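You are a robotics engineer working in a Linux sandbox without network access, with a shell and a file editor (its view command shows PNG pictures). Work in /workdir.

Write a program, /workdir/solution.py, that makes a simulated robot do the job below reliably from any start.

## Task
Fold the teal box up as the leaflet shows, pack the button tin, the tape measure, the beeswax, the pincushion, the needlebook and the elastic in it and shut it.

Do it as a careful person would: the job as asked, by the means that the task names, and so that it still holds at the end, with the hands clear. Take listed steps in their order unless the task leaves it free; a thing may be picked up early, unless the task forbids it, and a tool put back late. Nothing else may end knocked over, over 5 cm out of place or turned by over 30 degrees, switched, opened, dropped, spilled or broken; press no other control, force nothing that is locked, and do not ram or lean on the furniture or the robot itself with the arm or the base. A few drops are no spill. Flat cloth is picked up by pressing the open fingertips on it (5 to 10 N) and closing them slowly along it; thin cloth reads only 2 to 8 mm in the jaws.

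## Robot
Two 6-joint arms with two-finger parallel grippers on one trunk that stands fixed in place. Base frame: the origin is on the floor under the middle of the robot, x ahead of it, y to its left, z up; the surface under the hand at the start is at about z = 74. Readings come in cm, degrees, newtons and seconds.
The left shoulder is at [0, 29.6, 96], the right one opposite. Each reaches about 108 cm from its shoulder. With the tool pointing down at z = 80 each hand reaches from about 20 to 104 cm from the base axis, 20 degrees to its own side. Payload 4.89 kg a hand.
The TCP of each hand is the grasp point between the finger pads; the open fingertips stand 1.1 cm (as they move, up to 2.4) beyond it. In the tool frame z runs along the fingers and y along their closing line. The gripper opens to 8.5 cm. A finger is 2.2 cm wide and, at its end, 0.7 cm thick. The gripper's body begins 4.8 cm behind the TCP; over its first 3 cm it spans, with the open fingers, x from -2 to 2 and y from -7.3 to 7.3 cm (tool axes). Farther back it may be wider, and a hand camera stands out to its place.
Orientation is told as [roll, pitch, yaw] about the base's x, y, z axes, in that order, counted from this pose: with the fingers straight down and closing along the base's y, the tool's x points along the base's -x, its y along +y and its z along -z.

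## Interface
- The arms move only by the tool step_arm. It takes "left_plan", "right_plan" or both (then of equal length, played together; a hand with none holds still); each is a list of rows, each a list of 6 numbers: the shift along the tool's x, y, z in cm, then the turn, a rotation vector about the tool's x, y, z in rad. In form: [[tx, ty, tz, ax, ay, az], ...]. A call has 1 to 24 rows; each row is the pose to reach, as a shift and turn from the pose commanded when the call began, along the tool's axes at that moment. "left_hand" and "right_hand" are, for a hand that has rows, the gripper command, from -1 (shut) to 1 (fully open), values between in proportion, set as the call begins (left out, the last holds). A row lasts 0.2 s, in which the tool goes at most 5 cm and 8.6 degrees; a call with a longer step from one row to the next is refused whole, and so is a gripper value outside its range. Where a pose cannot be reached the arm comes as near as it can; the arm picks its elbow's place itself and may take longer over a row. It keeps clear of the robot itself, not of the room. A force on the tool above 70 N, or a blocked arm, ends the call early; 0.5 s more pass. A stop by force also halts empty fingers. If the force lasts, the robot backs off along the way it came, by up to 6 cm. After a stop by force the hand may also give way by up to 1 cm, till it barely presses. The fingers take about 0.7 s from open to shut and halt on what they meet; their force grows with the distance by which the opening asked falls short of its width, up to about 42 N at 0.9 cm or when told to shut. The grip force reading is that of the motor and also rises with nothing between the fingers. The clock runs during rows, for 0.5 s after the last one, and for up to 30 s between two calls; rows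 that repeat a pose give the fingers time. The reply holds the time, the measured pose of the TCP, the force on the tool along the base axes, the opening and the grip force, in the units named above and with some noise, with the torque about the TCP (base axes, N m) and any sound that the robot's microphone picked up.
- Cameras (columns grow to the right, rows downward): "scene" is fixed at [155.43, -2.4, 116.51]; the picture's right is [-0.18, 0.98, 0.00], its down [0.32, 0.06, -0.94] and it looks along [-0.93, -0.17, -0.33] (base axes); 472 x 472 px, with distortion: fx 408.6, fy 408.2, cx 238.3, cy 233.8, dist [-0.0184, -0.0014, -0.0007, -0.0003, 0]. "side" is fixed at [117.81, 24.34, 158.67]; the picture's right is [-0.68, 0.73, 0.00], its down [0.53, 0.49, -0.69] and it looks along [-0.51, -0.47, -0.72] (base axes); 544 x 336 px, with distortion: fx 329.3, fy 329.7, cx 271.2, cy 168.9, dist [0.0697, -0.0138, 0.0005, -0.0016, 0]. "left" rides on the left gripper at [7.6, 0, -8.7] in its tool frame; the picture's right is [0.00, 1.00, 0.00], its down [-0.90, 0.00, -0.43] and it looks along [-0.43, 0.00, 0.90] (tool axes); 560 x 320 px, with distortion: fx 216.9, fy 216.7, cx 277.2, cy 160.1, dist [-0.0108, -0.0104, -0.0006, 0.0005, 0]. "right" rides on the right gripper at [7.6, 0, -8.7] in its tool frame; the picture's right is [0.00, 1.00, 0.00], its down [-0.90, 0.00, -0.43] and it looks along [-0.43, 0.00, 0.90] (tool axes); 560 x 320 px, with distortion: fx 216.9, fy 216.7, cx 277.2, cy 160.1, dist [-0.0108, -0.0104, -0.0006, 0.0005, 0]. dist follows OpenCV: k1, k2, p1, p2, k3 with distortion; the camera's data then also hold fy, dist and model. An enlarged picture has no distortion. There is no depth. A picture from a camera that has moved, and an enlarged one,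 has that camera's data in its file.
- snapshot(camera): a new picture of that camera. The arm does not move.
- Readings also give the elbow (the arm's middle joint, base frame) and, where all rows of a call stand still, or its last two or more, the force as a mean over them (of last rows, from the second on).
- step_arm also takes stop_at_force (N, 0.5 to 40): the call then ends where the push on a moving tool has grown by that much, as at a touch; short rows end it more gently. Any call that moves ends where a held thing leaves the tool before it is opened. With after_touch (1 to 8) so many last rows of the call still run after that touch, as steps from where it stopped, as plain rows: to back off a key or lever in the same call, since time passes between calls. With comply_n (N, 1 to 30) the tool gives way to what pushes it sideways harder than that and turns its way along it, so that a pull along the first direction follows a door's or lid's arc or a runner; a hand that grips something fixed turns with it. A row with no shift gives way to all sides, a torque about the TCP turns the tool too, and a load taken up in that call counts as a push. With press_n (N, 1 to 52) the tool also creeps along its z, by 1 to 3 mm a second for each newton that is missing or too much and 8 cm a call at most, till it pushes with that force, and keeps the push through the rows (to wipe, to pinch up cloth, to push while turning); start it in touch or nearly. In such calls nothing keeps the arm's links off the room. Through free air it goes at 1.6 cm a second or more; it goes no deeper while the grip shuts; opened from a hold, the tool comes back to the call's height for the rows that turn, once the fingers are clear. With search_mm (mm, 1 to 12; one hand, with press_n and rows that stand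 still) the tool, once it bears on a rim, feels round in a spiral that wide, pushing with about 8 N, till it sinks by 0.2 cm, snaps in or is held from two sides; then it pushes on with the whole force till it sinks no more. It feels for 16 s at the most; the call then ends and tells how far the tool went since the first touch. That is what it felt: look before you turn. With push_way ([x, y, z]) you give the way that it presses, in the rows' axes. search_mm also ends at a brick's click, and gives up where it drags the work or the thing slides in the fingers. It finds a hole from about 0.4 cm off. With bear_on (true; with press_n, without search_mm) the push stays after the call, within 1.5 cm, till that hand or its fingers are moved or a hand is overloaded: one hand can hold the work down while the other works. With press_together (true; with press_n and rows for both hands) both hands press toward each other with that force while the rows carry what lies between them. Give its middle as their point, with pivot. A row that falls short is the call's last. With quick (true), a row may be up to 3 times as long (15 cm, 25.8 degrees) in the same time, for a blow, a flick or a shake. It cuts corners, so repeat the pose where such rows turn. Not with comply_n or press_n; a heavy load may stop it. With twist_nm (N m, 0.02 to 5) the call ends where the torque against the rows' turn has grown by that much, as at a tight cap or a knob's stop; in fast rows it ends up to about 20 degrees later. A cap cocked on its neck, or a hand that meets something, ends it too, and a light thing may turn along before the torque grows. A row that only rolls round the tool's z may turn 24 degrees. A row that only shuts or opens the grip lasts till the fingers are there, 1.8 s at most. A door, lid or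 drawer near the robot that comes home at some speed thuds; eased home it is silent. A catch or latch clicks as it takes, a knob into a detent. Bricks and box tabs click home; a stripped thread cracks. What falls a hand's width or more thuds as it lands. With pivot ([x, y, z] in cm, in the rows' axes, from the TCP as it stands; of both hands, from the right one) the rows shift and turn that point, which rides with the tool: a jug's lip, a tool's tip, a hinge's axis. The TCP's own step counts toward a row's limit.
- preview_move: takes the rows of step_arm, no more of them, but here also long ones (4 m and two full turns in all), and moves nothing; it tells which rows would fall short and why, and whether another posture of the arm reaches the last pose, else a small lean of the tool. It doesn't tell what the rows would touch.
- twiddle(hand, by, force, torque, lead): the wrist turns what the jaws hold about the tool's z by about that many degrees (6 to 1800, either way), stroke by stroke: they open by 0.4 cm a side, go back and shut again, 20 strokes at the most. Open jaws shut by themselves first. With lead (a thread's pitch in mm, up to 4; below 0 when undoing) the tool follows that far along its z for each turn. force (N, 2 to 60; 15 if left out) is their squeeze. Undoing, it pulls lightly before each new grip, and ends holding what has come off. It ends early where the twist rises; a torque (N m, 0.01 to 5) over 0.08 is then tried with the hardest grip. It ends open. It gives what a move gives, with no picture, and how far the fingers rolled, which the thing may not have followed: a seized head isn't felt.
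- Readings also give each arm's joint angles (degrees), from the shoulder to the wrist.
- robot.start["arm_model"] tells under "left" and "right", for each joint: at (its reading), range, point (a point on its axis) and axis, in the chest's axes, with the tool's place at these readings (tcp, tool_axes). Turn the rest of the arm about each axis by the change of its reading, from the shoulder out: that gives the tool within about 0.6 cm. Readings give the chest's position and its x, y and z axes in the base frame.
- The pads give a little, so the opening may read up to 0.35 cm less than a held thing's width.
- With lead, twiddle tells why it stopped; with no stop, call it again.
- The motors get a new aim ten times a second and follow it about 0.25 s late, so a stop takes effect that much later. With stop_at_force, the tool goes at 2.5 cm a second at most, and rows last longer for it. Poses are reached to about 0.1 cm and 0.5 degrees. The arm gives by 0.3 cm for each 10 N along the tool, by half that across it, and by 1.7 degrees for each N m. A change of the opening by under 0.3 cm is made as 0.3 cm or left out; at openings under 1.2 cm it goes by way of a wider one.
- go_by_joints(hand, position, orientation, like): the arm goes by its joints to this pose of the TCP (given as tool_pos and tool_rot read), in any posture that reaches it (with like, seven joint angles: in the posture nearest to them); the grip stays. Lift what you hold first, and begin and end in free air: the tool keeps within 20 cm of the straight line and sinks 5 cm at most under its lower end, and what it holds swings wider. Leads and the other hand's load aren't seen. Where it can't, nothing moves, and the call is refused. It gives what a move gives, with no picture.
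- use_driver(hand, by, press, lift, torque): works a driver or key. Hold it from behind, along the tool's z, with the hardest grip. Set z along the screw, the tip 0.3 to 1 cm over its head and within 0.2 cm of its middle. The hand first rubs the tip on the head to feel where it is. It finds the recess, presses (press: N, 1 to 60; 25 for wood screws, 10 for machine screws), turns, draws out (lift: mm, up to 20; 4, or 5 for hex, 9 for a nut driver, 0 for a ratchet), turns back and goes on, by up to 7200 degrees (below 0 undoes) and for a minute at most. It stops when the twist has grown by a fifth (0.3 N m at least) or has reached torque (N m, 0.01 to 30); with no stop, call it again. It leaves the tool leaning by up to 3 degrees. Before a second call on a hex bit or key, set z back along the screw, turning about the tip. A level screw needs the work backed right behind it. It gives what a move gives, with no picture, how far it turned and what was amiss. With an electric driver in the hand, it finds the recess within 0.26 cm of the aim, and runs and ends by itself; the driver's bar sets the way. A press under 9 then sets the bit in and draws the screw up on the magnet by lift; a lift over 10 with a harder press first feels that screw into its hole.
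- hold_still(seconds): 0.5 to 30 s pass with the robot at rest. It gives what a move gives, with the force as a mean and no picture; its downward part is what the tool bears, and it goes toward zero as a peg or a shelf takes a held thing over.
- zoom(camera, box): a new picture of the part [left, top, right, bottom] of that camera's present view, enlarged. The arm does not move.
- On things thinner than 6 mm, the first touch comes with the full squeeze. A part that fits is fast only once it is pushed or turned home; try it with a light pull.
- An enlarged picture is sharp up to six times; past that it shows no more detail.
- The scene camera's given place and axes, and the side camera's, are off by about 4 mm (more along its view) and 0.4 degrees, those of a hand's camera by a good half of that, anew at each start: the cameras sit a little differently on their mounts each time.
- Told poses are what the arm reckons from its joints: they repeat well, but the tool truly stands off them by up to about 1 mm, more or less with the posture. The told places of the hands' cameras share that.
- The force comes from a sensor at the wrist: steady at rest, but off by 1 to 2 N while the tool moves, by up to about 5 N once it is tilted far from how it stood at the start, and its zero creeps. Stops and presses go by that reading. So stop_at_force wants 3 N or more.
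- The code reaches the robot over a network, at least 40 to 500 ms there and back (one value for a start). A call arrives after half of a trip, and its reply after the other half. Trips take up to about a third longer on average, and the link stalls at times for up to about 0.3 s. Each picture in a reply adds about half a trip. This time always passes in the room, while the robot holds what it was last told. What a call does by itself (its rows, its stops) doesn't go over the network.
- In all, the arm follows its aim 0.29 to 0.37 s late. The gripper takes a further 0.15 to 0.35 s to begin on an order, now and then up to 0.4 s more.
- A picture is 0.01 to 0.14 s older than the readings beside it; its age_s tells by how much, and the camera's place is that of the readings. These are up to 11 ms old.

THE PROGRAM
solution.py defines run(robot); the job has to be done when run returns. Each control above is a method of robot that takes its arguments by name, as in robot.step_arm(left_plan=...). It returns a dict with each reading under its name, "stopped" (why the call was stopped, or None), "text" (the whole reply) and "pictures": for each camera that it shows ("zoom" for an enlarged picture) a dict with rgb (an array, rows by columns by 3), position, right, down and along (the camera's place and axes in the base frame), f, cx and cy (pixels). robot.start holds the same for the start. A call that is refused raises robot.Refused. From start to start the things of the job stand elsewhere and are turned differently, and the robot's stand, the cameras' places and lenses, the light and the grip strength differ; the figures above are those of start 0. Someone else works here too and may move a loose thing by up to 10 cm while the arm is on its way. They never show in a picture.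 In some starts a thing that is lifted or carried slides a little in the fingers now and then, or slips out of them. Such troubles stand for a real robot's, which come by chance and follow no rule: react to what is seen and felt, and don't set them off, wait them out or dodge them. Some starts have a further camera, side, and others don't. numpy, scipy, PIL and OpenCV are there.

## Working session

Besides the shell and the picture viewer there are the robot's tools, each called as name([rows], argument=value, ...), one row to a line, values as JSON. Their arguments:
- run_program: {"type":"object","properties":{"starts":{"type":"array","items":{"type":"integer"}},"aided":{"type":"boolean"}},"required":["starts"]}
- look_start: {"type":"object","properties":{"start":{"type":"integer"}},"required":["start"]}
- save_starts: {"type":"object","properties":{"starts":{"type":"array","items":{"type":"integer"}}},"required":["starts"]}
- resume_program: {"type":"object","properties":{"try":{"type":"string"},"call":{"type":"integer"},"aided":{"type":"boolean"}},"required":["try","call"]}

Start 0 reads:
clock: 0.0
left_tool_pos: [46.88, 7.49, 113.14]
left_tool_rot: [0.0, 0.0, 0.0]
left_ft_force: [0.0, 0.0, 0.0]
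left_ft_torque: [0.0, 0.0, 0.0]
left_grip_width: 8.53
left_gripper_force: 0.0
left_joint angles: [25.6, 3.5, 0.0, 88.1, 91.6, 90.0, 25.7]
left_elbow: [7.99, 40.29, 138.41]
right_tool_pos: [55.34, -51.41, 113.66]
right_tool_rot: [0.1, 0.0, 0.0]
right_ft_force: [0.0, 0.0, 0.0]
right_ft_torque: [0.0, 0.0, 0.0]
right_grip_width: 8.53
right_gripper_force: 0.1
right_joint angles: [-26.3, -1.0, 0.0, 92.0, 90.9, 89.9, -26.2]
right_elbow: [5.61, -40.99, 138.5]
chest position: [0.01, 0.01, 96.01]
chest axes: [[1.0, -0.0004, 0.0], [0.0004, 1.0, 0.0], [0.0, 0.0, 1.0]]
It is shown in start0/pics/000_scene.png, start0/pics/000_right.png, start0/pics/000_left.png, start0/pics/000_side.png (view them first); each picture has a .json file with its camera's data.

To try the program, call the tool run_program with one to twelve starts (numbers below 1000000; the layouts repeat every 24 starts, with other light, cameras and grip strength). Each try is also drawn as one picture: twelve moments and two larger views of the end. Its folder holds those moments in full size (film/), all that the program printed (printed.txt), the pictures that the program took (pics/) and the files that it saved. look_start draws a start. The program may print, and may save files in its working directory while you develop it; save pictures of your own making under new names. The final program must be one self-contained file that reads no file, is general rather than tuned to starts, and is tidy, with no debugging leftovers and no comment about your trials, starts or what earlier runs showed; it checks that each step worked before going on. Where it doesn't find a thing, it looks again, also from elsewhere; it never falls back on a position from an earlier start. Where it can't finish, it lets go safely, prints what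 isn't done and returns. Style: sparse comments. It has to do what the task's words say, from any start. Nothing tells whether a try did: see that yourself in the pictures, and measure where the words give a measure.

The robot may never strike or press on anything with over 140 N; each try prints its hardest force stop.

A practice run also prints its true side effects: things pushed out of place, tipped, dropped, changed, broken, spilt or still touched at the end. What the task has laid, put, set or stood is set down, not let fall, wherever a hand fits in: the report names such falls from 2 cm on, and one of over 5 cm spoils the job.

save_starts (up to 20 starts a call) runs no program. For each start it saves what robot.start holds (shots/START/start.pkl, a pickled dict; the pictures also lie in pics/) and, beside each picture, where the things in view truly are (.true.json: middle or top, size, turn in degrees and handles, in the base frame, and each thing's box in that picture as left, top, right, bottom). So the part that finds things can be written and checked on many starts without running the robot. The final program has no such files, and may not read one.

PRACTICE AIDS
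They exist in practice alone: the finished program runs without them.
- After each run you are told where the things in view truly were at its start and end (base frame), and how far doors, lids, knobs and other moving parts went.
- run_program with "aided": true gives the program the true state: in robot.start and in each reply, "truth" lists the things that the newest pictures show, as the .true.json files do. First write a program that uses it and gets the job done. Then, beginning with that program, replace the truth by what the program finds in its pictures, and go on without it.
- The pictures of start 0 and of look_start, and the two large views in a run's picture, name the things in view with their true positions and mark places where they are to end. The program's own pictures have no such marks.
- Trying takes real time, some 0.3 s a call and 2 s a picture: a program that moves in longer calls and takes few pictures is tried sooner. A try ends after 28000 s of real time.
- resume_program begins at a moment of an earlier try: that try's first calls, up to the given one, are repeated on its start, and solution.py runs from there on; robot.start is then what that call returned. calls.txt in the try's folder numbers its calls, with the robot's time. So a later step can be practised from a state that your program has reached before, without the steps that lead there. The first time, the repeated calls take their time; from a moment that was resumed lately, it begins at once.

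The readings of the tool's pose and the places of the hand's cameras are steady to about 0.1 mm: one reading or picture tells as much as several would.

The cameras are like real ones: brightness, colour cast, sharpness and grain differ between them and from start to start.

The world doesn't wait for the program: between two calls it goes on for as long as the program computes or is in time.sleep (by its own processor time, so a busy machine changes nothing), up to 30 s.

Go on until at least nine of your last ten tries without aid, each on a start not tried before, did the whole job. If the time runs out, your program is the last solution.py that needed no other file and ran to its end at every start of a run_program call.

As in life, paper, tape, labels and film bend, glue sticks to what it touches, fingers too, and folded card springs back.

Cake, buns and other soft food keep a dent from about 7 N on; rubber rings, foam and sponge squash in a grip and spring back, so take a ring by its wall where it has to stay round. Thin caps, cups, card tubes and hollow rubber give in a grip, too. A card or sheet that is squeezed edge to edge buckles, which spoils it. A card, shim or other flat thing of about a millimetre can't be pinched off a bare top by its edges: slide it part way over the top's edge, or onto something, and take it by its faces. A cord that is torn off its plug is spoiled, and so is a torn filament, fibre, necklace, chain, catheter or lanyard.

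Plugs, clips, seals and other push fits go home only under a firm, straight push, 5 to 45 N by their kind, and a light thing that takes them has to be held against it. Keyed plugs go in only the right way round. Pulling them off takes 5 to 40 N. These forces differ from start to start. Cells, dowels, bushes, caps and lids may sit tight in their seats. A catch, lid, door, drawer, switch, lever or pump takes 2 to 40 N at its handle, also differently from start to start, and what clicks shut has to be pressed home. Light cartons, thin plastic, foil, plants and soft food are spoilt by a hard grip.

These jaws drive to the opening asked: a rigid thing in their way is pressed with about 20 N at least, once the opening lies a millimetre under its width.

```bash
cd /workdir; ls -laR . | head -50; cat start0/pics/*.json; nproc; free -g; python3 -c "import cv2, numpy, scipy; print(cv2.__version__, numpy.__version__, scipy.__version__)"
```

```text
.:
total 16
drwxr-xr-x  4 agent agent 4096 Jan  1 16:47 .
drwxr-xr-x 22 root  root  4096 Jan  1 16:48 ..
drwxr-xr-x  2 agent agent 4096 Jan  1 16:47 pics
drwxr-xr-x  3 agent agent 4096 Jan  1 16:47 start0

./pics:
total 8
drwxr-xr-x 2 agent agent 4096 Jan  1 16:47 .
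drwxr-xr-x 4 agent agent 4096 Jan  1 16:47 ..

./start0:
total 12
drwxr-xr-x 3 agent agent 4096 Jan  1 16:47 .
drwxr-xr-x 4 agent agent 4096 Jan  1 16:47 ..
drwxr-xr-x 2 agent agent 4096 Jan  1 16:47 pics

./start0/pics:
total 1184
drwxr-xr-x 2 agent agent   4096 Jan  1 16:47 .
drwxr-xr-x 3 agent agent   4096 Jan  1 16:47 ..
-rw-r--r-- 1 agent agent    268 Jan  1  1970 000_left.json
-rw-r--r-- 1 agent agent 231358 Jan  1  1970 000_left.png
-rw-r--r-- 1 agent agent    272 Jan  1  1970 000_right.json
-rw-r--r-- 1 agent agent 282216 Jan  1  1970 000_right.png
-rw-r--r-- 1 agent agent    276 Jan  1  1970 000_scene.json
-rw-r--r-- 1 agent agent 337818 Jan  1  1970 000_scene.png
-rw-r--r-- 1 agent agent    276 Jan  1  1970 000_side.json
-rw-r--r-- 1 agent agent 328967 Jan  1  1970 000_side.png
{"position": [39.26, 7.47, 121.9], "right": [0.0008, 1.0, 0.001], "down": [0.903, -0.0011, 0.4297], "along": [0.4297, 0.0006, -0.903], "f": 216.9, "cx": 277.2, "cy": 160.1, "fy": 216.7, "dist": [-0.0108, -0.0104, -0.0006, 0.0005, 0], "model": "radial", "age_s": 0.121}{"position": [47.79, -51.34, 122.35], "right": [0.0015, 1.0, 0.0018], "down": [0.9029, -0.0021, 0.4299], "along": [0.4299, 0.0009, -0.9029], "f": 216.9, "cx": 277.2, "cy": 160.1, "fy": 216.7, "dist": [-0.0108, -0.0104, -0.0006, 0.0005, 0], "model": "radial", "age_s": 0.1}{"position": [155.43, -2.4, 116.51], "right": [-0.1835, 0.983, 0.0], "down": [0.3223, 0.0602, -0.9447], "along": [-0.9287, -0.1734, -0.3279], "f": 408.6, "cx": 238.3, "cy": 233.8, "fy": 408.2, "dist": [-0.0184, -0.0014, -0.0007, -0.0003, 0], "model": "radial", "age_s": 0.099}{"position": [117.81, 24.34, 158.67], "right": [-0.6839, 0.7296, 0.0], "down": [0.5255, 0.4926, -0.6937], "along": [-0.5061, -0.4744, -0.7203], "f": 329.3, "cx": 271.2, "cy": 168.9, "fy":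 329.7, "dist": [0.0697, -0.0138, 0.0005, -0.0016, 0], "model": "radial", "age_s": 0.126}2
               total        used        free      shared  buff/cache   available
Mem:               3           0           3           0           0           3
Swap:              0           0           0
4.12.0 2.3.5 1.16.1
```

View /workdir/start0/pics/000_scene.png

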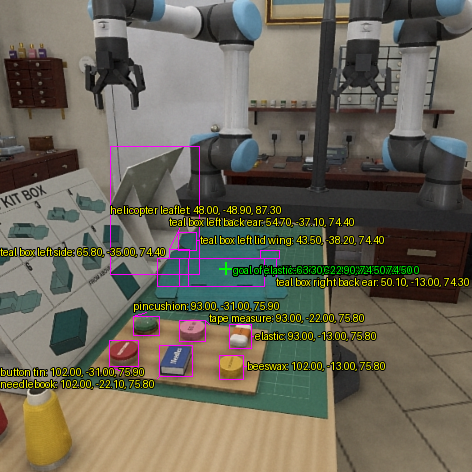

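View /workdir/start0/pics/000_right.png

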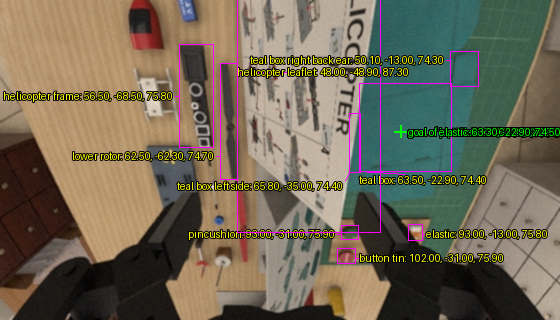

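View /workdir/start0/pics/000_left.png

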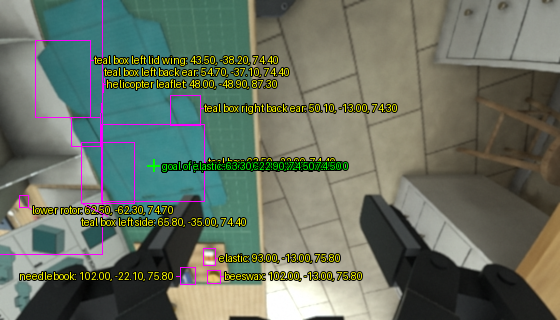

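View /workdir/start0/pics/000_side.png

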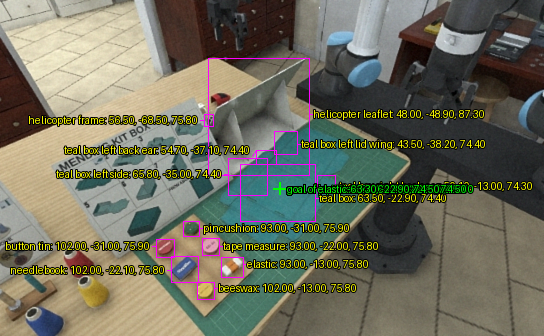

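save_starts(starts=[0,1,2,3,4,5,6,7,8,9,10,11])

```text
shots/0: start.pkl, pics/000_scene.true.json, pics/000_right.true.json, pics/000_left.true.json, pics/000_side.true.json
shots/1: start.pkl, pics/000_scene.true.json, pics/000_right.true.json, pics/000_left.true.json, pics/000_side.true.json
shots/2: start.pkl, pics/000_scene.true.json, pics/000_right.true.json, pics/000_left.true.json, pics/000_side.true.json
shots/3: start.pkl, pics/000_scene.true.json, pics/000_right.true.json, pics/000_left.true.json, pics/000_side.true.json
shots/4: start.pkl, pics/000_scene.true.json, pics/000_right.true.json, pics/000_left.true.json, pics/000_side.true.json
shots/5: start.pkl, pics/000_scene.true.json, pics/000_right.true.json, pics/000_left.true.json, pics/000_side.true.json
shots/6: start.pkl, pics/000_scene.true.json, pics/000_right.true.json, pics/000_left.true.json, pics/000_side.true.json
shots/7: start.pkl, pics/000_scene.true.json, pics/000_right.true.json, pics/000_left.true.json, pics/000_side.true.json
shots/8: start.pkl, pics/000_scene.true.json, pics/000_right.true.json, pics/000_left.true.json, pics/000_side.true.json
shots/9: start.pkl, pics/000_scene.true.json, pics/000_right.true.json, pics/000_left.true.json, pics/000_side.true.json
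shots/10: start.pkl, pics/000_scene.true.json, pics/000_right.true.json, pics/000_left.true.json, pics/000_side.true.json
shots/11: start.pkl, pics/000_scene.true.json, pics/000_right.true.json, pics/000_left.true.json, pics/000_side.true.json
```

look_start(start=1)

```text
clock: 0.0
left_tool_pos: [54.03, 15.21, 107.61]
left_tool_rot: [0.1, 0.1, 0.2]
left_ft_force: [0.0, 0.0, 0.0]
left_ft_torque: [0.0, 0.0, 0.0]
left_grip_width: 8.52
left_gripper_force: 0.0
left_joint angles: [15.1, 6.3, 0.0, 93.1, 99.4, 90.0, 15.3]
left_elbow: [10.31, 40.11, 138.21]
right_tool_pos: [54.15, -33.84, 109.31]
right_tool_rot: [-0.1, 0.0, 0.0]
right_ft_force: [0.0, 0.0, 0.0]
right_ft_torque: [0.0, 0.0, 0.0]
right_grip_width: 8.52
right_gripper_force: 0.0
right_joint angles: [-6.3, -2.6, 0.0, 99.8, 97.2, 90.1, -6.3]
right_elbow: [4.21, -41.1, 138.5]
chest position: [0.01, 0.02, 95.99]
chest axes: [[1.0, 0.0, 0.0], [0.0, 1.0, 0.0], [0.0, 0.0, 1.0]]
pictures: runs/002_start1/pics/000_scene.png, runs/002_start1/pics/000_right.png, runs/002_start1/pics/000_left.png, runs/002_start1/pics/000_side.png
```

```bash
cd /workdir; ls -R shots/0 runs; cat shots/0/pics/000_scene.true.json; echo; cat shots/0/pics/000_right.true.json; echo; python3 -c "
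import pickle
d=pickle.load(open('shots/0/start.pkl','rb'))
for k,v in d.items():
    if k=='pictures':
        for c,p in v.items(): print(c,{a:(b.shape if hasattr(b,'shape') else b) for a,b in p.items()})
    else: print(k,v)
"
```

```text
runs:
002_start1

runs/002_start1:
pics

runs/002_start1/pics:
000_left.json
000_left.png
000_right.json
000_right.png
000_scene.json
000_scene.png
000_side.json
000_side.png

shots/0:
pics
start.pkl

shots/0/pics:
000_left.json
000_left.png
000_left.true.json
000_right.json
000_right.png
000_right.true.json
000_scene.json
000_scene.png
000_scene.true.json
000_side.json
000_side.png
000_side.true.json
{"time_s": 0.0, "things": [{"name": "teal box", "centre": [63.5, -22.9, 74.4], "size": [19.3, 17.3, 0.3], "yaw": 101.0, "tilt": 0, "foot_top_z": [74.1, 74.6], "box": [179, 258, 264, 286]}, {"name": "button tin", "centre": [102.0, -31.0, 75.9], "size": [4.6, 4.5, 1.9], "yaw": 180.0, "tilt": 0, "foot_top_z": [74.9, 76.8], "box": [109, 340, 138, 366]}, {"name": "teal box inside", "top": [63.3, -22.9, 74.5], "size": [16.6, 13.6], "yaw": 101.0}, {"name": "tape measure", "centre": [93.0, -22.0, 75.8], "size": [4.6, 4.5, 1.7], "yaw": 180.0, "tilt": 0, "foot_top_z": [74.9, 76.6], "box": [179, 320, 205, 341]}, {"name": "beeswax", "centre": [102.0, -13.0, 75.8], "size": [3.8, 3.7, 1.7], "yaw": 180.0, "tilt": 0, "foot_top_z": [74.9, 76.6], "box": [219, 355, 243, 379]}, {"name": "pincushion", "centre": [93.0, -31.0, 75.9], "size": [4.6, 4.5, 2.0], "yaw": 180.0, "tilt": 0, "foot_top_z": [74.9, 76.9], "box": [133, 316, 159, 335]}, {"name": "needlebook", "centre": [102.0, -22.1, 75.8], "size": [5.6, 3.8, 1.7], "yaw": -176.0, "tilt": 0, "foot_top_z": [74.9, 76.6], "box": [159, 345, 192, 376]}, {"name": "elastic", "centre": [93.0, -13.0, 75.8], "size":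 [5.6, 3.0, 1.7], "yaw": 177.0, "tilt": 0, "foot_top_z": [74.9, 76.6], "box": [229, 324, 251, 348]}, {"name": "helicopter leaflet", "centre": [48.0, -48.9, 87.3], "size": [42.0, 19.3, 26.5], "yaw": 0.0, "tilt": 0, "foot_top_z": [74.0, 100.5], "box": [110, 146, 199, 274]}, {"name": "lower rotor", "centre": [62.5, -62.3, 74.7], "size": [26.8, 2.6, 1.4], "yaw": 0.0, "tilt": 0, "foot_top_z": [74.0, 75.4]}, {"name": "teal box left back ear", "centre": [54.7, -37.1, 74.4], "handles": [[52.3, -36.5, 74.4]], "moves": "turns", "axis": [-0.19, 0.98, -0.01], "pivot": [57.6, -36.6, 74.4], "now": 0.0, "shut_open": [90.0, 0.0], "box": [169, 249, 189, 258]}, {"name": "helicopter frame", "centre": [56.5, -68.5, 75.8], "size": [21.4, 4.7, 3.6], "yaw": 0.0, "tilt": 0, "foot_top_z": [74.0, 77.6]}, {"name": "teal box left lid wing", "centre": [43.5, -38.2, 74.4], "handles": [[42.6, -40.1, 74.5]], "moves": "turns", "axis": [-0.98, -0.19, 0.0], "pivot": [43.5, -36.1, 74.4], "now": 0.0, "shut_open": [90.0, 0.0], "box": [178, 232, 196, 250]}, {"name": "teal box left side", "centre": [65.8, -35.0, 74.4], "moves": "turns", "axis": [-0.98, -0.19, 0.0], "pivot": [65.3, -32.4, 74.4], "now": 0.0, "shut_open": [90.0, 0.0], "box": [157, 258, 188, 286]}, {"name": "teal box right back ear", "centre": [50.1, -13.0, 74.3], "handles": [[47.9, -13.8, 74.3]], "moves": "turns", "axis": [-0.19, 0.98, 0.0], "pivot": [52.9, -12.3, 74.3], "now": 0.0, "shut_open": [90.0, 0.0], "box": [260, 250, 279, 258]}]}
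{"time_s": 0.0, "things": [{"name": "teal box", "centre": [63.5, -22.9, 74.4], "size": [19.3, 17.3, 0.3], "yaw": 101.0, "tilt": 0, "foot_top_z": [74.1, 74.6], "box": [359, 83, 451, 171]}, {"name": "button tin", "centre": [102.0, -31.0, 75.9], "size": [4.6, 4.5, 1.9], "yaw": 180.0, "tilt": 0, "foot_top_z": [74.9, 76.8], "box": [337, 248, 355, 263]}, {"name": "teal box inside", "top": [63.3, -22.9, 74.5], "size": [16.6, 13.6], "yaw": 101.0}, {"name": "tape measure", "centre": [93.0, -22.0, 75.8], "size": [4.6, 4.5, 1.7], "yaw": 180.0, "tilt": 0, "foot_top_z": [74.9, 76.6]}, {"name": "beeswax", "centre": [102.0, -13.0, 75.8], "size": [3.8, 3.7, 1.7], "yaw": 180.0, "tilt": 0, "foot_top_z": [74.9, 76.6]}, {"name": "pincushion", "centre": [93.0, -31.0, 75.9], "size": [4.6, 4.5, 2.0], "yaw": 180.0, "tilt": 0, "foot_top_z": [74.9, 76.9], "box": [341, 225, 358, 239]}, {"name": "needlebook", "centre": [102.0, -22.1, 75.8], "size": [5.6, 3.8, 1.7], "yaw": -176.0, "tilt": 0, "foot_top_z": [74.9, 76.6]}, {"name": "elastic", "centre": [93.0, -13.0, 75.8], "size": [5.6, 3.0, 1.7], "yaw": 177.0, "tilt": 0, "foot_top_z": [74.9, 76.6], "box": [408, 224, 422, 240]}, {"name": "helicopter leaflet", "centre": [48.0, -48.9, 87.3], "size": [42.0, 19.3, 26.5], "yaw": 0.0, "tilt": 0, "foot_top_z": [74.0, 100.5], "box": [237, -21, 380, 232]}, {"name": "lower rotor", "centre": [62.5, -62.3, 74.7], "size": [26.8, 2.6, 1.4], "yaw": 0.0, "tilt": 0, "foot_top_z": [74.0, 75.4], "box": [220, 63, 237, 179]}, {"name": "teal box left back ear", "centre": [54.7, -37.1, 74.4], "handles": [[52.3, -36.5, 74.4]], "moves": "turns", "axis": [-0.19, 0.98, -0.01], "pivot": [57.6, -36.6, 74.4], "now": 0.0, "shut_open": [90.0, 0.0]}, {"name": "helicopter frame", "centre": [56.5, -68.5, 75.8], "size": [21.4, 4.7, 3.6],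 "yaw": 0.0, "tilt": 0, "foot_top_z": [74.0, 77.6], "box": [179, 44, 213, 147]}, {"name": "teal box left lid wing", "centre": [43.5, -38.2, 74.4], "handles": [[42.6, -40.1, 74.5]], "moves": "turns", "axis": [-0.98, -0.19, 0.0], "pivot": [43.5, -36.1, 74.4], "now": 0.0, "shut_open": [90.0, 0.0]}, {"name": "teal box left side", "centre": [65.8, -35.0, 74.4], "moves": "turns", "axis": [-0.98, -0.19, 0.0], "pivot": [65.3, -32.4, 74.4], "now": 0.0, "shut_open": [90.0, 0.0], "box": [349, 113, 360, 172]}, {"name": "teal box right back ear", "centre": [50.1, -13.0, 74.3], "handles": [[47.9, -13.8, 74.3]], "moves": "turns", "axis": [-0.19, 0.98, 0.0], "pivot": [52.9, -12.3, 74.3], "now": 0.0, "shut_open": [90.0, 0.0], "box": [450, 51, 478, 86]}]}
stopped None
text clock: 0.0
left_tool_pos: [46.88, 7.49, 113.14]
left_tool_rot: [0.0, 0.0, 0.0]
left_ft_force: [0.0, 0.0, 0.0]
left_ft_torque: [0.0, 0.0, 0.0]
left_grip_width: 8.53
left_gripper_force: 0.0
left_joint angles: [25.6, 3.5, 0.0, 88.1, 91.6, 90.0, 25.7]
left_elbow: [7.99, 40.29, 138.41]
right_tool_pos: [55.34, -51.41, 113.66]
right_tool_rot: [0.1, 0.0, 0.0]
right_ft_force: [0.0, 0.0, 0.0]
right_ft_torque: [0.0, 0.0, 0.0]
right_grip_width: 8.53
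right_gripper_force: 0.1
right_joint angles: [-26.3, -1.0, 0.0, 92.0, 90.9, 89.9, -26.2]
right_elbow: [5.61, -40.99, 138.5]
chest position: [0.01, 0.01, 96.01]
chest axes: [[1.0, -0.0004, 0.0], [0.0004, 1.0, 0.0], [0.0, 0.0, 1.0]]
clock 0.0
left_tool_pos [46.88, 7.49, 113.14]
left_tool_rot [0.0, 0.0, 0.0]
left_ft_force [0.0, 0.0, 0.0]
left_ft_torque [0.0, 0.0, 0.0]
left_grip_width 8.53
left_gripper_force 0.0
left_joint angles [25.6, 3.5, 0.0, 88.1, 91.6, 90.0, 25.7]
left_elbow [7.99, 40.29, 138.41]
right_tool_pos [55.34, -51.41, 113.66]
right_tool_rot [0.1, 0.0, 0.0]
right_ft_force [0.0, 0.0, 0.0]
right_ft_torque [0.0, 0.0, 0.0]
right_grip_width 8.53
right_gripper_force 0.1
right_joint angles [-26.3, -1.0, 0.0, 92.0, 90.9, 89.9, -26.2]
right_elbow [5.61, -40.99, 138.5]
chest position [0.01, 0.01, 96.01]
chest axes [[1.0, -0.0004, 0.0], [0.0004, 1.0, 0.0], [0.0, 0.0, 1.0]]
scene {'position': (3,), 'right': (3,), 'down': (3,), 'along': (3,), 'f': 408.6, 'cx': 238.3, 'cy': 233.8, 'fy': 408.2, 'dist': (5,), 'model': 'radial', 'age_s': 0.099, 'rgb': (472, 472, 3)}
right {'position': (3,), 'right': (3,), 'down': (3,), 'along': (3,), 'f': 216.9, 'cx': 277.2, 'cy': 160.1, 'fy': 216.7, 'dist': (5,), 'model': 'radial', 'age_s': 0.1, 'rgb': (320, 560, 3)}
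left {'position': (3,), 'right': (3,), 'down': (3,), 'along': (3,), 'f': 216.9, 'cx': 277.2, 'cy': 160.1, 'fy': 216.7, 'dist': (5,), 'model': 'radial', 'age_s': 0.121, 'rgb': (320, 560, 3)}
side {'position': (3,), 'right': (3,), 'down': (3,), 'along': (3,), 'f': 329.3, 'cx': 271.2, 'cy': 168.9, 'fy': 329.7, 'dist': (5,), 'model': 'radial', 'age_s': 0.126, 'rgb': (336, 544, 3)}
arm_model {'left': {'at': [25.65, 3.46, 0.0, 88.11, 91.59, 90.01, 25.65], 'range': [[-170.0, 170.0], [-95.0, 112.0], [0.0, 0.0], [2.0, 164.0], [-66.0, 273.0], [-170.0, 170.0], [-175.0, 175.0]], 'point': [[6.0, 42.0, 0.0], [0.03, 29.56, 0.0], [0.03, 29.56, 0.0], [8.01, 40.26, 42.42], [43.34, 23.3, 41.35], [37.84, 11.85, 41.35], [46.86, 7.52, 31.36]], 'axis': [[0.0, 0.0, -1.0], [0.4328, 0.9015, 0.0], [0.0, 0.0, 0.0], [0.4328, 0.9015, 0.0], [-0.4328, -0.9015, 0.0], [0.9015, -0.4328, 0.0005], [-0.0005, 0.0, 1.0]], 'slides': [False, False, False, False, False, False, False], 'tcp': [46.87, 7.52, 17.15], 'tool_axes': [[-1.0, -0.0001, -0.0005], [-0.0001, 1.0, 0.0], [0.0005, 0.0, -1.0]]}, 'right': {'at': [-26.25, -1.05, 0.0, 91.95, 90.92, 89.94, -26.23], 'range': [[-170.0, 170.0], [-95.0, 112.0], [0.0, 0.0], [2.0, 164.0], [-66.0, 273.0], [-170.0, 170.0], [-175.0, 175.0]], 'point': [[6.0, -42.0, 0.0], [12.1, -29.62, 0.0], [12.1, -29.62, 0.0], [5.61, -41.03, 42.49], [40.77, -58.37, 41.87], [46.38, -46.98, 41.87], [55.36, -51.39, 31.87]], 'axis': [[0.0, 0.0, 1.0], [0.4423, 0.8968, 0.0], [0.0, 0.0, 0.0], [0.4423, 0.8968, 0.0], [-0.4423, -0.8968, 0.0], [-0.8968, 0.4423, -0.0002], [0.0007, 0.0009, -1.0]], 'slides': [False, False, False, False, False, False, False], 'tcp': [55.37, -51.38, 17.67], 'tool_axes': [[-1.0, 0.0004, -0.0007], [0.0004, 1.0, 0.0009], [0.0007, 0.0009, -1.0]]}}
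```

save_starts(starts=[12,13,14,15,16,17,18,19,20,21,22,23])

```text
shots/12: start.pkl, pics/000_scene.true.json, pics/000_right.true.json, pics/000_left.true.json, pics/000_side.true.json
shots/13: start.pkl, pics/000_scene.true.json, pics/000_right.true.json, pics/000_left.true.json, pics/000_side.true.json
shots/14: start.pkl, pics/000_scene.true.json, pics/000_right.true.json, pics/000_left.true.json, pics/000_side.true.json
shots/15: start.pkl, pics/000_scene.true.json, pics/000_right.true.json, pics/000_left.true.json, pics/000_side.true.json
shots/16: start.pkl, pics/000_scene.true.json, pics/000_right.true.json, pics/000_left.true.json, pics/000_side.true.json
shots/17: start.pkl, pics/000_scene.true.json, pics/000_right.true.json, pics/000_left.true.json, pics/000_side.true.json
shots/18: start.pkl, pics/000_scene.true.json, pics/000_right.true.json, pics/000_left.true.json, pics/000_side.true.json
shots/19: start.pkl, pics/000_scene.true.json, pics/000_right.true.json, pics/000_left.true.json, pics/000_side.true.json
shots/20: start.pkl, pics/000_scene.true.json, pics/000_right.true.json, pics/000_left.true.json, pics/000_side.true.json
shots/21: start.pkl, pics/000_scene.true.json, pics/000_right.true.json, pics/000_left.true.json, pics/000_side.true.json
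shots/22: start.pkl, pics/000_scene.true.json, pics/000_right.true.json, pics/000_left.true.json, pics/000_side.true.json
shots/23: start.pkl, pics/000_scene.true.json, pics/000_right.true.json, pics/000_left.true.json, pics/000_side.true.json
```

```bash
cd /workdir; mkdir -p dev; cat > dev/mont.py <<'E'
import pickle, numpy as np, cv2, json, glob
for grp in range(2):
    ims=[]
    for s in range(grp*12,grp*12+12):
        d=pickle.load(open(f'shots/{s}/start.pkl','rb'))
        im=d['pictures']['scene']['rgb'][:,:,::-1].copy()
        im=cv2.resize(im,(472,472))
        cv2.putText(im,str(s),(5,20),0,0.7,(0,0,255),2)
        ims.append(im)
    cv2.imwrite(f'dev/m{grp}.png',np.vstack([np.hstack(ims[i*4:i*4+4]) for i in range(3)]))
for s in range(24):
    d=pickle.load(open(f'shots/{s}/start.pkl','rb'))
    th={}
    for f in glob.glob(f'shots/{s}/pics/*.true.json'):
        for t in json.load(open(f))['things']: th[t['name']]=t
    print(s,list(d['pictures']),d['left_tool_pos'],d['right_tool_pos'],d['pictures']['scene']['position'].round(0),d['pictures']['scene']['rgb'].shape, d['pictures']['left']['rgb'].shape,d['pictures']['left']['f'])
    for n,t in th.items():
        if 'moves' in t or 'inside' in n: continue
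        print('    ',n,t.get('centre'),t.get('size'),t.get('yaw'))
E
python3 dev/mont.py
```

```text
0 ['scene', 'right', 'left', 'side'] [46.88, 7.49, 113.14] [55.34, -51.41, 113.66] [155.  -2. 117.] (472, 472, 3) (320, 560, 3) 216.9
     teal box [63.5, -22.9, 74.4] [19.3, 17.3, 0.3] 101.0
     button tin [102.0, -31.0, 75.9] [4.6, 4.5, 1.9] 180.0
     tape measure [93.0, -22.0, 75.8] [4.6, 4.5, 1.7] 180.0
     beeswax [102.0, -13.0, 75.8] [3.8, 3.7, 1.7] 180.0
     pincushion [93.0, -31.0, 75.9] [4.6, 4.5, 2.0] 180.0
     needlebook [102.0, -22.1, 75.8] [5.6, 3.8, 1.7] -176.0
     elastic [93.0, -13.0, 75.8] [5.6, 3.0, 1.7] 177.0
     helicopter leaflet [48.0, -48.9, 87.3] [42.0, 19.3, 26.5] 0.0
     lower rotor [62.5, -62.3, 74.7] [26.8, 2.6, 1.4] 0.0
     helicopter frame [56.5, -68.5, 75.8] [21.4, 4.7, 3.6] 0.0
1 ['scene', 'right', 'left', 'side'] [54.03, 15.21, 107.61] [54.15, -33.84, 109.31] [140.  53. 111.] (472, 472, 3) (320, 560, 3) 216.9
     teal box [59.8, -15.9, 74.3] [19.3, 17.3, 0.3] 123.0
     button tin [107.0, -31.0, 75.9] [4.6, 4.5, 1.9] -180.0
     tape measure [98.0, -22.0, 75.8] [4.6, 4.5, 1.7] -180.0
     beeswax [107.0, -13.0, 75.8] [3.8, 3.7, 1.7] -180.0
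     pincushion [98.0, -31.0, 75.9] [4.6, 4.5, 2.0] -180.0
     needlebook [107.0, -22.0, 75.8] [5.6, 3.8, 1.7] -176.0
     elastic [98.0, -13.0, 75.8] [5.6, 3.0, 1.7] 177.0
     helicopter leaflet [53.0, -48.9, 87.3] [42.0, 19.3, 26.5] 0.0
2 ['scene', 'right', 'left', 'side'] [47.08, 5.72, 114.26] [48.1, -28.73, 113.94] [-16.  22. 131.] (472, 472, 3) (320, 560, 3) 216.9
     teal box [59.3, -15.7, 74.3] [19.3, 17.3, 0.3] 97.0
     button tin [102.0, -31.0, 75.9] [4.6, 4.5, 1.9] -180.0
     tape measure [93.0, -22.0, 75.8] [4.6, 4.5, 1.7] -180.0
     beeswax [102.0, -13.0, 75.8] [3.8, 3.7, 1.7] -180.0
     pincushion [93.0, -31.0, 75.9] [4.6, 4.5, 2.0] -180.0
     needlebook [102.0, -22.0, 75.8] [5.6, 3.8, 1.7] -176.0
     elastic [93.0, -13.0, 75.8] [5.6, 3.0, 1.7] 177.0
     helicopter leaflet [48.0, -48.9, 87.3] [42.0, 19.3, 26.5] 0.0
3 ['scene', 'right', 'left', 'side'] [47.3, 3.43, 113.14] [44.92, -39.22, 104.52] [150.  27. 115.] (472, 472, 3) (320, 560, 3) 216.9
     teal box [58.4, -15.7, 74.3] [19.3, 17.3, 0.3] 116.0
     button tin [102.0, -31.0, 75.9] [4.6, 4.5, 1.9] 180.0
     tape measure [93.0, -22.0, 75.8] [4.6, 4.5, 1.7] 180.0
     beeswax [102.0, -13.0, 75.8] [3.8, 3.7, 1.7] 180.0
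     pincushion [93.0, -31.0, 75.9] [4.6, 4.5, 2.0] 180.0
     needlebook [102.0, -22.1, 75.8] [5.6, 3.8, 1.7] -176.0
     elastic [93.0, -13.0, 75.8] [5.6, 3.0, 1.7] 177.0
     helicopter leaflet [48.0, -48.9, 87.3] [42.0, 19.3, 26.5] 0.0
4 ['scene', 'right', 'left', 'side'] [55.26, 9.36, 104.08] [59.81, -46.61, 113.85] [170.  44. 149.] (472, 472, 3) (320, 560, 3) 216.9
     teal box [59.8, -23.9, 74.3] [19.3, 17.3, 0.3] 115.0
     button tin [102.0, -36.0, 75.9] [4.6, 4.5, 1.9] -180.0
     tape measure [93.0, -27.0, 75.8] [4.6, 4.5, 1.7] -180.0
     beeswax [102.0, -18.0, 75.8] [3.8, 3.7, 1.7] -180.0
     pincushion [93.0, -36.0, 75.9] [4.6, 4.5, 2.0] -180.0
     needlebook [102.0, -27.0, 75.8] [5.6, 3.8, 1.7] -176.0
     elastic [93.0, -18.0, 75.8] [5.6, 3.0, 1.7] 177.0
     helicopter leaflet [48.0, -53.9, 87.3] [42.0, 19.3, 26.5] 0.0
5 ['scene', 'right', 'left', 'side'] [54.69, 12.39, 106.87] [51.8, -43.3, 104.08] [145.  32. 123.] (472, 472, 3) (320, 560, 3) 216.9
     teal box [63.2, -16.9, 74.3] [19.3, 17.3, 0.3] 102.0
     button tin [102.0, -36.0, 75.9] [4.6, 4.5, 1.9] -180.0
     tape measure [93.0, -27.0, 75.8] [4.6, 4.5, 1.7] -180.0
     beeswax [102.0, -18.0, 75.8] [3.8, 3.7, 1.7] -180.0
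     pincushion [93.0, -36.0, 75.9] [4.6, 4.5, 2.0] -180.0
     needlebook [102.0, -27.0, 75.8] [5.6, 3.8, 1.7] -176.0
     elastic [93.0, -18.0, 75.8] [5.6, 3.0, 1.7] 177.0
     helicopter leaflet [48.0, -53.9, 87.3] [42.0, 19.3, 26.5] 0.0
6 ['scene', 'right', 'left', 'side'] [47.02, 6.02, 112.58] [47.62, -40.27, 107.49] [154.  11. 119.] (472, 472, 3) (320, 560, 3) 216.9
     teal box [62.8, -22.0, 74.3] [19.3, 17.3, 0.3] 105.0
     button tin [102.0, -36.0, 75.9] [4.6, 4.5, 1.9] -180.0
     tape measure [93.0, -27.0, 75.8] [4.6, 4.5, 1.7] -180.0
     beeswax [102.0, -18.0, 75.8] [3.8, 3.7, 1.7] -180.0
     pincushion [93.0, -36.0, 75.9] [4.6, 4.5, 2.0] -180.0
     needlebook [102.0, -27.0, 75.8] [5.6, 3.8, 1.7] -176.0
     elastic [93.0, -18.0, 75.8] [5.6, 3.0, 1.7] 177.0
     helicopter leaflet [48.0, -53.9, 87.3] [42.0, 19.3, 26.5] 0.0
7 ['scene', 'right', 'left', 'side'] [53.93, 15.21, 109.05] [68.23, -42.39, 104.67] [162.  65. 140.] (472, 472, 3) (320, 560, 3) 216.9
     teal box [62.5, -12.2, 74.3] [19.3, 17.3, 0.3] 126.0
     button tin [102.0, -31.0, 75.9] [4.6, 4.5, 1.9] -180.0
     tape measure [93.0, -22.0, 75.8] [4.6, 4.5, 1.7] -180.0
     beeswax [102.0, -13.0, 75.8] [3.8, 3.7, 1.7] -180.0
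     pincushion [93.0, -31.0, 75.9] [4.6, 4.5, 2.0] -180.0
     needlebook [102.0, -22.0, 75.8] [5.6, 3.8, 1.7] -176.0
     elastic [93.0, -13.0, 75.8] [5.6, 3.0, 1.7] 177.0
     helicopter leaflet [48.0, -48.9, 87.3] [42.0, 19.3, 26.5] 0.0
     box leaflet [92.9, -47.8, 87.3] [42.0, 19.3, 26.5] -177.0
     lower rotor [62.5, -62.3, 74.7] [26.8, 2.6, 1.4] 0.0
8 ['scene', 'right', 'left', 'side'] [54.87, 11.44, 111.96] [54.11, -46.64, 107.85] [184.  37. 126.] (472, 472, 3) (320, 560, 3) 216.9
     teal box [68.4, -23.3, 74.3] [19.3, 17.3, 0.3] 80.0
     button tin [107.0, -36.0, 75.9] [4.6, 4.5, 1.9] -180.0
     tape measure [98.0, -27.0, 75.8] [4.6, 4.5, 1.7] -180.0
     beeswax [107.0, -18.0, 75.8] [3.8, 3.7, 1.7] -180.0
     pincushion [98.0, -36.0, 75.9] [4.6, 4.5, 2.0] -180.0
     needlebook [107.0, -27.0, 75.8] [5.6, 3.8, 1.7] -176.0
     elastic [98.0, -18.0, 75.8] [5.6, 3.0, 1.7] 177.0
     helicopter leaflet [53.0, -53.9, 87.3] [42.0, 19.3, 26.5] 0.0
     lower rotor [67.5, -67.3, 74.7] [26.8, 2.6, 1.4] 0.0
9 ['scene', 'right', 'left', 'side'] [54.1, 14.62, 104.05] [48.62, -27.8, 109.17] [147.  35. 115.] (472, 472, 3) (320, 560, 3) 216.9
     teal box [61.5, -12.3, 74.3] [19.3, 17.3, 0.3] 75.0
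     button tin [102.0, -31.0, 75.9] [4.6, 4.5, 1.9] 180.0
     tape measure [93.0, -22.0, 75.8] [4.6, 4.5, 1.7] 180.0
     beeswax [102.0, -13.0, 75.8] [3.8, 3.7, 1.7] 180.0
     pincushion [93.0, -31.0, 75.9] [4.6, 4.5, 2.0] 180.0
     needlebook [102.0, -22.1, 75.8] [5.6, 3.8, 1.7] -176.0
     elastic [93.0, -13.0, 75.8] [5.6, 3.0, 1.7] 177.0
     helicopter leaflet [48.0, -48.9, 87.3] [42.0, 19.3, 26.5] 0.0
10 ['scene', 'right', 'left', 'side'] [54.2, 14.2, 109.02] [60.0, -50.96, 108.99] [145.  23. 118.] (472, 472, 3) (320, 560, 3) 216.9
     teal box [63.1, -15.2, 74.3] [19.3, 17.3, 0.3] 66.0
     button tin [102.0, -31.0, 75.9] [4.6, 4.5, 1.9] 180.0
     tape measure [93.0, -22.0, 75.8] [4.6, 4.5, 1.7] 180.0
     beeswax [102.0, -13.0, 75.8] [3.8, 3.7, 1.7] 180.0
     pincushion [93.0, -31.0, 75.9] [4.6, 4.5, 2.0] 180.0
     needlebook [102.0, -22.1, 75.8] [5.6, 3.8, 1.7] -176.0
     elastic [93.0, -13.0, 75.8] [5.6, 3.0, 1.7] 177.0
     helicopter leaflet [48.0, -48.9, 87.3] [42.0, 19.3, 26.5] 0.0
     lower rotor [62.5, -62.3, 74.7] [26.8, 2.6, 1.4] 0.0
     helicopter frame [56.5, -68.5, 75.8] [21.4, 4.7, 3.6] 0.0
     box leaflet [91.0, -47.1, 87.3] [42.0, 19.3, 26.5] 180.0
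11 ['scene', 'right', 'left', 'side'] [55.33, 8.85, 106.49] [48.23, -38.36, 109.24] [170.  57. 123.] (472, 472, 3) (320, 560, 3) 216.9
     teal box [65.0, -25.2, 74.3] [19.3, 17.3, 0.3] 106.0
     button tin [102.0, -36.0, 75.9] [4.6, 4.5, 1.9] 180.0
     tape measure [93.0, -27.0, 75.8] [4.6, 4.5, 1.7] 180.0
     beeswax [102.0, -18.0, 75.8] [3.8, 3.7, 1.7] 180.0
     pincushion [93.0, -36.0, 75.9] [4.6, 4.5, 2.0] 180.0
     needlebook [102.0, -27.1, 75.8] [5.6, 3.8, 1.7] -176.0
     elastic [93.0, -18.0, 75.8] [5.6, 3.0, 1.7] 177.0
     helicopter leaflet [48.0, -53.9, 87.3] [42.0, 19.3, 26.5] 0.0
12 ['scene', 'right', 'left', 'side'] [54.71, 12.24, 112.7] [61.06, -45.3, 109.78] [158.  -4. 108.] (472, 472, 3) (320, 560, 3) 216.9
     teal box [61.9, -18.3, 74.3] [19.3, 17.3, 0.3] 67.0
     button tin [102.0, -31.0, 75.9] [4.6, 4.5, 1.9] 180.0
     tape measure [93.0, -22.0, 75.8] [4.6, 4.5, 1.7] 180.0
     beeswax [102.0, -13.0, 75.8] [3.8, 3.7, 1.7] 180.0
     pincushion [93.0, -31.0, 75.9] [4.6, 4.5, 2.0] 180.0
     needlebook [102.0, -22.1, 75.8] [5.6, 3.8, 1.7] -176.0
     elastic [93.0, -13.0, 75.8] [5.6, 3.0, 1.7] 177.0
     helicopter leaflet [48.0, -48.9, 87.3] [42.0, 19.3, 26.5] 0.0
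     lower rotor [62.5, -62.3, 74.7] [26.8, 2.6, 1.4] 0.0
     box leaflet [91.5, -48.6, 87.3] [42.0, 19.3, 26.5] 179.0
     helicopter frame [56.5, -68.5, 75.8] [21.4, 4.7, 3.6] 0.0
13 ['scene', 'right', 'left', 'side'] [55.19, 9.73, 110.78] [53.4, -43.88, 107.1] [142.  36. 113.] (472, 472, 3) (320, 560, 3) 216.9
     teal box [62.0, -23.0, 74.3] [19.3, 17.3, 0.3] 97.0
     button tin [102.0, -31.0, 75.9] [4.6, 4.5, 1.9] -180.0
     tape measure [93.0, -22.0, 75.8] [4.6, 4.5, 1.7] -180.0
     beeswax [102.0, -13.0, 75.8] [3.8, 3.7, 1.7] -180.0
     pincushion [93.0, -31.0, 75.9] [4.6, 4.5, 2.0] -180.0
     needlebook [102.0, -22.0, 75.8] [5.6, 3.8, 1.7] -176.0
     elastic [93.0, -13.0, 75.8] [5.6, 3.0, 1.7] 177.0
     helicopter leaflet [48.0, -48.9, 87.3] [42.0, 19.3, 26.5] 0.0
     lower rotor [62.5, -62.3, 74.7] [26.8, 2.6, 1.4] 0.0
14 ['scene', 'right', 'left', 'side'] [55.23, 9.44, 112.95] [55.87, -47.33, 108.13] [155.  71. 116.] (472, 472, 3) (320, 560, 3) 216.9
     teal box [64.0, -13.4, 74.3] [19.3, 17.3, 0.3] 78.0
     button tin [102.0, -31.0, 75.9] [4.6, 4.5, 1.9] -180.0
     tape measure [93.0, -22.0, 75.8] [4.6, 4.5, 1.7] -180.0
     beeswax [102.0, -13.0, 75.8] [3.8, 3.7, 1.7] -180.0
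     pincushion [93.0, -31.0, 75.9] [4.6, 4.5, 2.0] -180.0
     needlebook [102.0, -22.0, 75.8] [5.6, 3.8, 1.7] -176.0
     elastic [93.0, -13.0, 75.8] [5.6, 3.0, 1.7] 177.0
     helicopter leaflet [48.0, -48.9, 87.3] [42.0, 19.3, 26.5] 0.0
     lower rotor [62.5, -62.3, 74.7] [26.8, 2.6, 1.4] 0.0
     helicopter frame [56.5, -68.5, 75.8] [21.4, 4.7, 3.6] 0.0
15 ['scene', 'right', 'left', 'side'] [58.95, 14.11, 109.65] [55.47, -43.24, 109.05] [132.  44. 130.] (472, 472, 3) (320, 560, 3) 216.9
     teal box [58.1, -23.8, 74.4] [19.3, 17.3, 0.3] 83.0
     button tin [102.0, -31.0, 75.9] [4.6, 4.5, 1.9] -180.0
     tape measure [93.0, -22.0, 75.8] [4.6, 4.5, 1.7] -180.0
     beeswax [102.0, -13.0, 75.8] [3.8, 3.7, 1.7] -180.0
     pincushion [93.0, -31.0, 75.9] [4.6, 4.5, 2.0] -180.0
     needlebook [102.0, -22.0, 75.8] [5.6, 3.8, 1.7] -176.0
     elastic [93.0, -13.0, 75.8] [5.6, 3.0, 1.7] 177.0
     helicopter leaflet [48.0, -48.9, 87.3] [42.0, 19.3, 26.5] 0.0
     lower rotor [62.5, -62.3, 74.7] [26.8, 2.6, 1.4] 0.0
16 ['scene', 'right', 'left', 'side'] [54.95, 11.07, 104.75] [58.87, -44.41, 107.0] [156.  67. 131.] (472, 472, 3) (320, 560, 3) 216.9
     teal box [59.9, -21.2, 74.3] [19.3, 17.3, 0.3] 73.0
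     button tin [102.0, -31.0, 75.9] [4.6, 4.5, 1.9] -180.0
     tape measure [93.0, -22.0, 75.8] [4.6, 4.5, 1.7] -180.0
     beeswax [102.0, -13.0, 75.8] [3.8, 3.7, 1.7] -180.0
     pincushion [93.0, -31.0, 75.9] [4.6, 4.5, 2.0] -180.0
     needlebook [102.0, -22.0, 75.8] [5.6, 3.8, 1.7] -176.0
     elastic [93.0, -13.0, 75.8] [5.6, 3.0, 1.7] 177.0
     helicopter leaflet [48.0, -48.9, 87.3] [42.0, 19.3, 26.5] 0.0
     lower rotor [62.5, -62.3, 74.7] [26.8, 2.6, 1.4] 0.0
17 ['scene', 'right', 'left', 'side'] [47.47, 59.82, 104.37] [46.97, 6.52, 111.41] [103. 116. 120.] (472, 472, 3) (320, 560, 3) 216.9
     teal box [60.7, 26.5, 74.3] [19.3, 17.3, 0.3] 103.0
     button tin [101.1, 43.2, 75.9] [4.6, 4.5, 1.9] -135.0
     tape measure [88.4, 43.2, 75.8] [4.6, 4.5, 1.7] -135.0
     beeswax [88.4, 55.9, 75.8] [3.8, 3.7, 1.7] -135.0
     pincushion [94.7, 36.8, 75.9] [4.6, 4.5, 2.0] -135.0
     needlebook [94.8, 49.5, 75.8] [5.6, 3.8, 1.7] -131.0
     elastic [82.0, 49.5, 75.8] [5.6, 3.0, 1.7] -138.0
18 ['scene', 'right', 'left', 'side'] [55.84, 4.83, 109.01] [54.12, -41.97, 111.99] [144.  25. 126.] (472, 472, 3) (320, 560, 3) 216.9
     teal box [63.1, -26.1, 74.3] [19.3, 17.3, 0.3] 89.0
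     button tin [102.0, -36.0, 75.9] [4.6, 4.5, 1.9] -180.0
     tape measure [93.0, -27.0, 75.8] [4.6, 4.5, 1.7] -180.0
     beeswax [102.0, -18.0, 75.8] [3.8, 3.7, 1.7] -180.0
     pincushion [93.0, -36.0, 75.9] [4.6, 4.5, 2.0] -180.0
     needlebook [102.0, -27.0, 75.8] [5.6, 3.8, 1.7] -176.0
     elastic [93.0, -18.0, 75.8] [5.6, 3.0, 1.7] 177.0
     helicopter leaflet [48.0, -53.9, 87.3] [42.0, 19.3, 26.5] 0.0
19 ['scene', 'right', 'left', 'side'] [55.7, 6.06, 110.1] [62.32, -38.94, 112.52] [141.  39. 119.] (472, 472, 3) (320, 560, 3) 216.9
     teal box [65.0, -20.6, 74.3] [19.3, 17.3, 0.3] 78.0
     button tin [102.0, -31.0, 75.9] [4.6, 4.5, 1.9] 180.0
     tape measure [93.0, -22.0, 75.8] [4.6, 4.5, 1.7] 180.0
     beeswax [102.0, -13.0, 75.8] [3.8, 3.7, 1.7] 180.0
     pincushion [93.0, -31.0, 75.9] [4.6, 4.5, 2.0] 180.0
     needlebook [102.0, -22.1, 75.8] [5.6, 3.8, 1.7] -176.0
     elastic [93.0, -13.0, 75.8] [5.6, 3.0, 1.7] 177.0
     helicopter leaflet [48.0, -48.9, 87.3] [42.0, 19.3, 26.5] 0.0
     box leaflet [91.5, -47.4, 87.3] [42.0, 19.3, 26.5] -179.0
20 ['scene', 'right', 'left', 'side'] [55.19, 9.58, 112.38] [55.61, -44.5, 105.59] [139.  38. 115.] (472, 472, 3) (320, 560, 3) 216.9
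     teal box [61.5, -12.4, 74.3] [19.3, 17.3, 0.3] 71.0
     button tin [102.0, -31.0, 75.9] [4.6, 4.5, 1.9] -180.0
     tape measure [93.0, -22.0, 75.8] [4.6, 4.5, 1.7] -180.0
     beeswax [102.0, -13.0, 75.8] [3.8, 3.7, 1.7] -180.0
     pincushion [93.0, -31.0, 75.9] [4.6, 4.5, 2.0] -180.0
     needlebook [102.0, -22.0, 75.8] [5.6, 3.8, 1.7] -176.0
     elastic [93.0, -13.0, 75.8] [5.6, 3.0, 1.7] 177.0
     helicopter leaflet [48.0, -48.9, 87.3] [42.0, 19.3, 26.5] 0.0
     lower rotor [62.5, -62.3, 74.7] [26.8, 2.6, 1.4] 0.0
     helicopter frame [56.5, -68.5, 75.8] [21.4, 4.7, 3.6] 0.0
21 ['scene', 'right', 'left', 'side'] [55.88, 4.65, 107.82] [48.89, -36.45, 112.0] [132.  45. 128.] (472, 472, 3) (320, 560, 3) 216.9
     teal box [64.3, -21.3, 74.3] [19.3, 17.3, 0.3] 108.0
     button tin [102.0, -31.0, 75.9] [4.6, 4.5, 1.9] -180.0
     tape measure [93.0, -22.0, 75.8] [4.6, 4.5, 1.7] -180.0
     beeswax [102.0, -13.0, 75.8] [3.8, 3.7, 1.7] -180.0
     pincushion [93.0, -31.0, 75.9] [4.6, 4.5, 2.0] -180.0
     needlebook [102.0, -22.0, 75.8] [5.6, 3.8, 1.7] -176.0
     elastic [93.0, -13.0, 75.8] [5.6, 3.0, 1.7] 177.0
     helicopter leaflet [48.0, -48.9, 87.3] [42.0, 19.3, 26.5] 0.0
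22 ['scene', 'right', 'left', 'side'] [55.5, 8.38, 107.49] [57.6, -39.02, 111.42] [151.   2. 131.] (472, 472, 3) (320, 560, 3) 216.9
     teal box [60.1, -22.4, 74.3] [19.3, 17.3, 0.3] 67.0
     button tin [102.0, -36.0, 75.9] [4.6, 4.5, 1.9] 180.0
     tape measure [93.0, -27.0, 75.8] [4.6, 4.5, 1.7] 180.0
     beeswax [102.0, -18.0, 75.8] [3.8, 3.7, 1.7] 180.0
     pincushion [93.0, -36.0, 75.9] [4.6, 4.5, 2.0] 180.0
     needlebook [102.0, -27.1, 75.8] [5.6, 3.8, 1.7] -176.0
     elastic [93.0, -18.0, 75.8] [5.6, 3.0, 1.7] 177.0
     helicopter leaflet [48.0, -53.9, 87.3] [42.0, 19.3, 26.5] 0.0
23 ['scene', 'right', 'left', 'side'] [55.24, 9.33, 109.28] [63.74, -39.49, 112.95] [179.  42. 131.] (472, 472, 3) (320, 560, 3) 216.9
     teal box [56.5, -18.2, 74.3] [19.3, 17.3, 0.3] 79.0
     button tin [102.0, -31.0, 75.9] [4.6, 4.5, 1.9] 180.0
     tape measure [93.0, -22.0, 75.8] [4.6, 4.5, 1.7] 180.0
     beeswax [102.0, -13.0, 75.8] [3.8, 3.7, 1.7] 180.0
     pincushion [93.0, -31.0, 75.9] [4.6, 4.5, 2.0] 180.0
     needlebook [102.0, -22.1, 75.8] [5.6, 3.8, 1.7] -176.0
     elastic [93.0, -13.0, 75.8] [5.6, 3.0, 1.7] 177.0
     helicopter leaflet [48.0, -48.9, 87.3] [42.0, 19.3, 26.5] 0.0
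```

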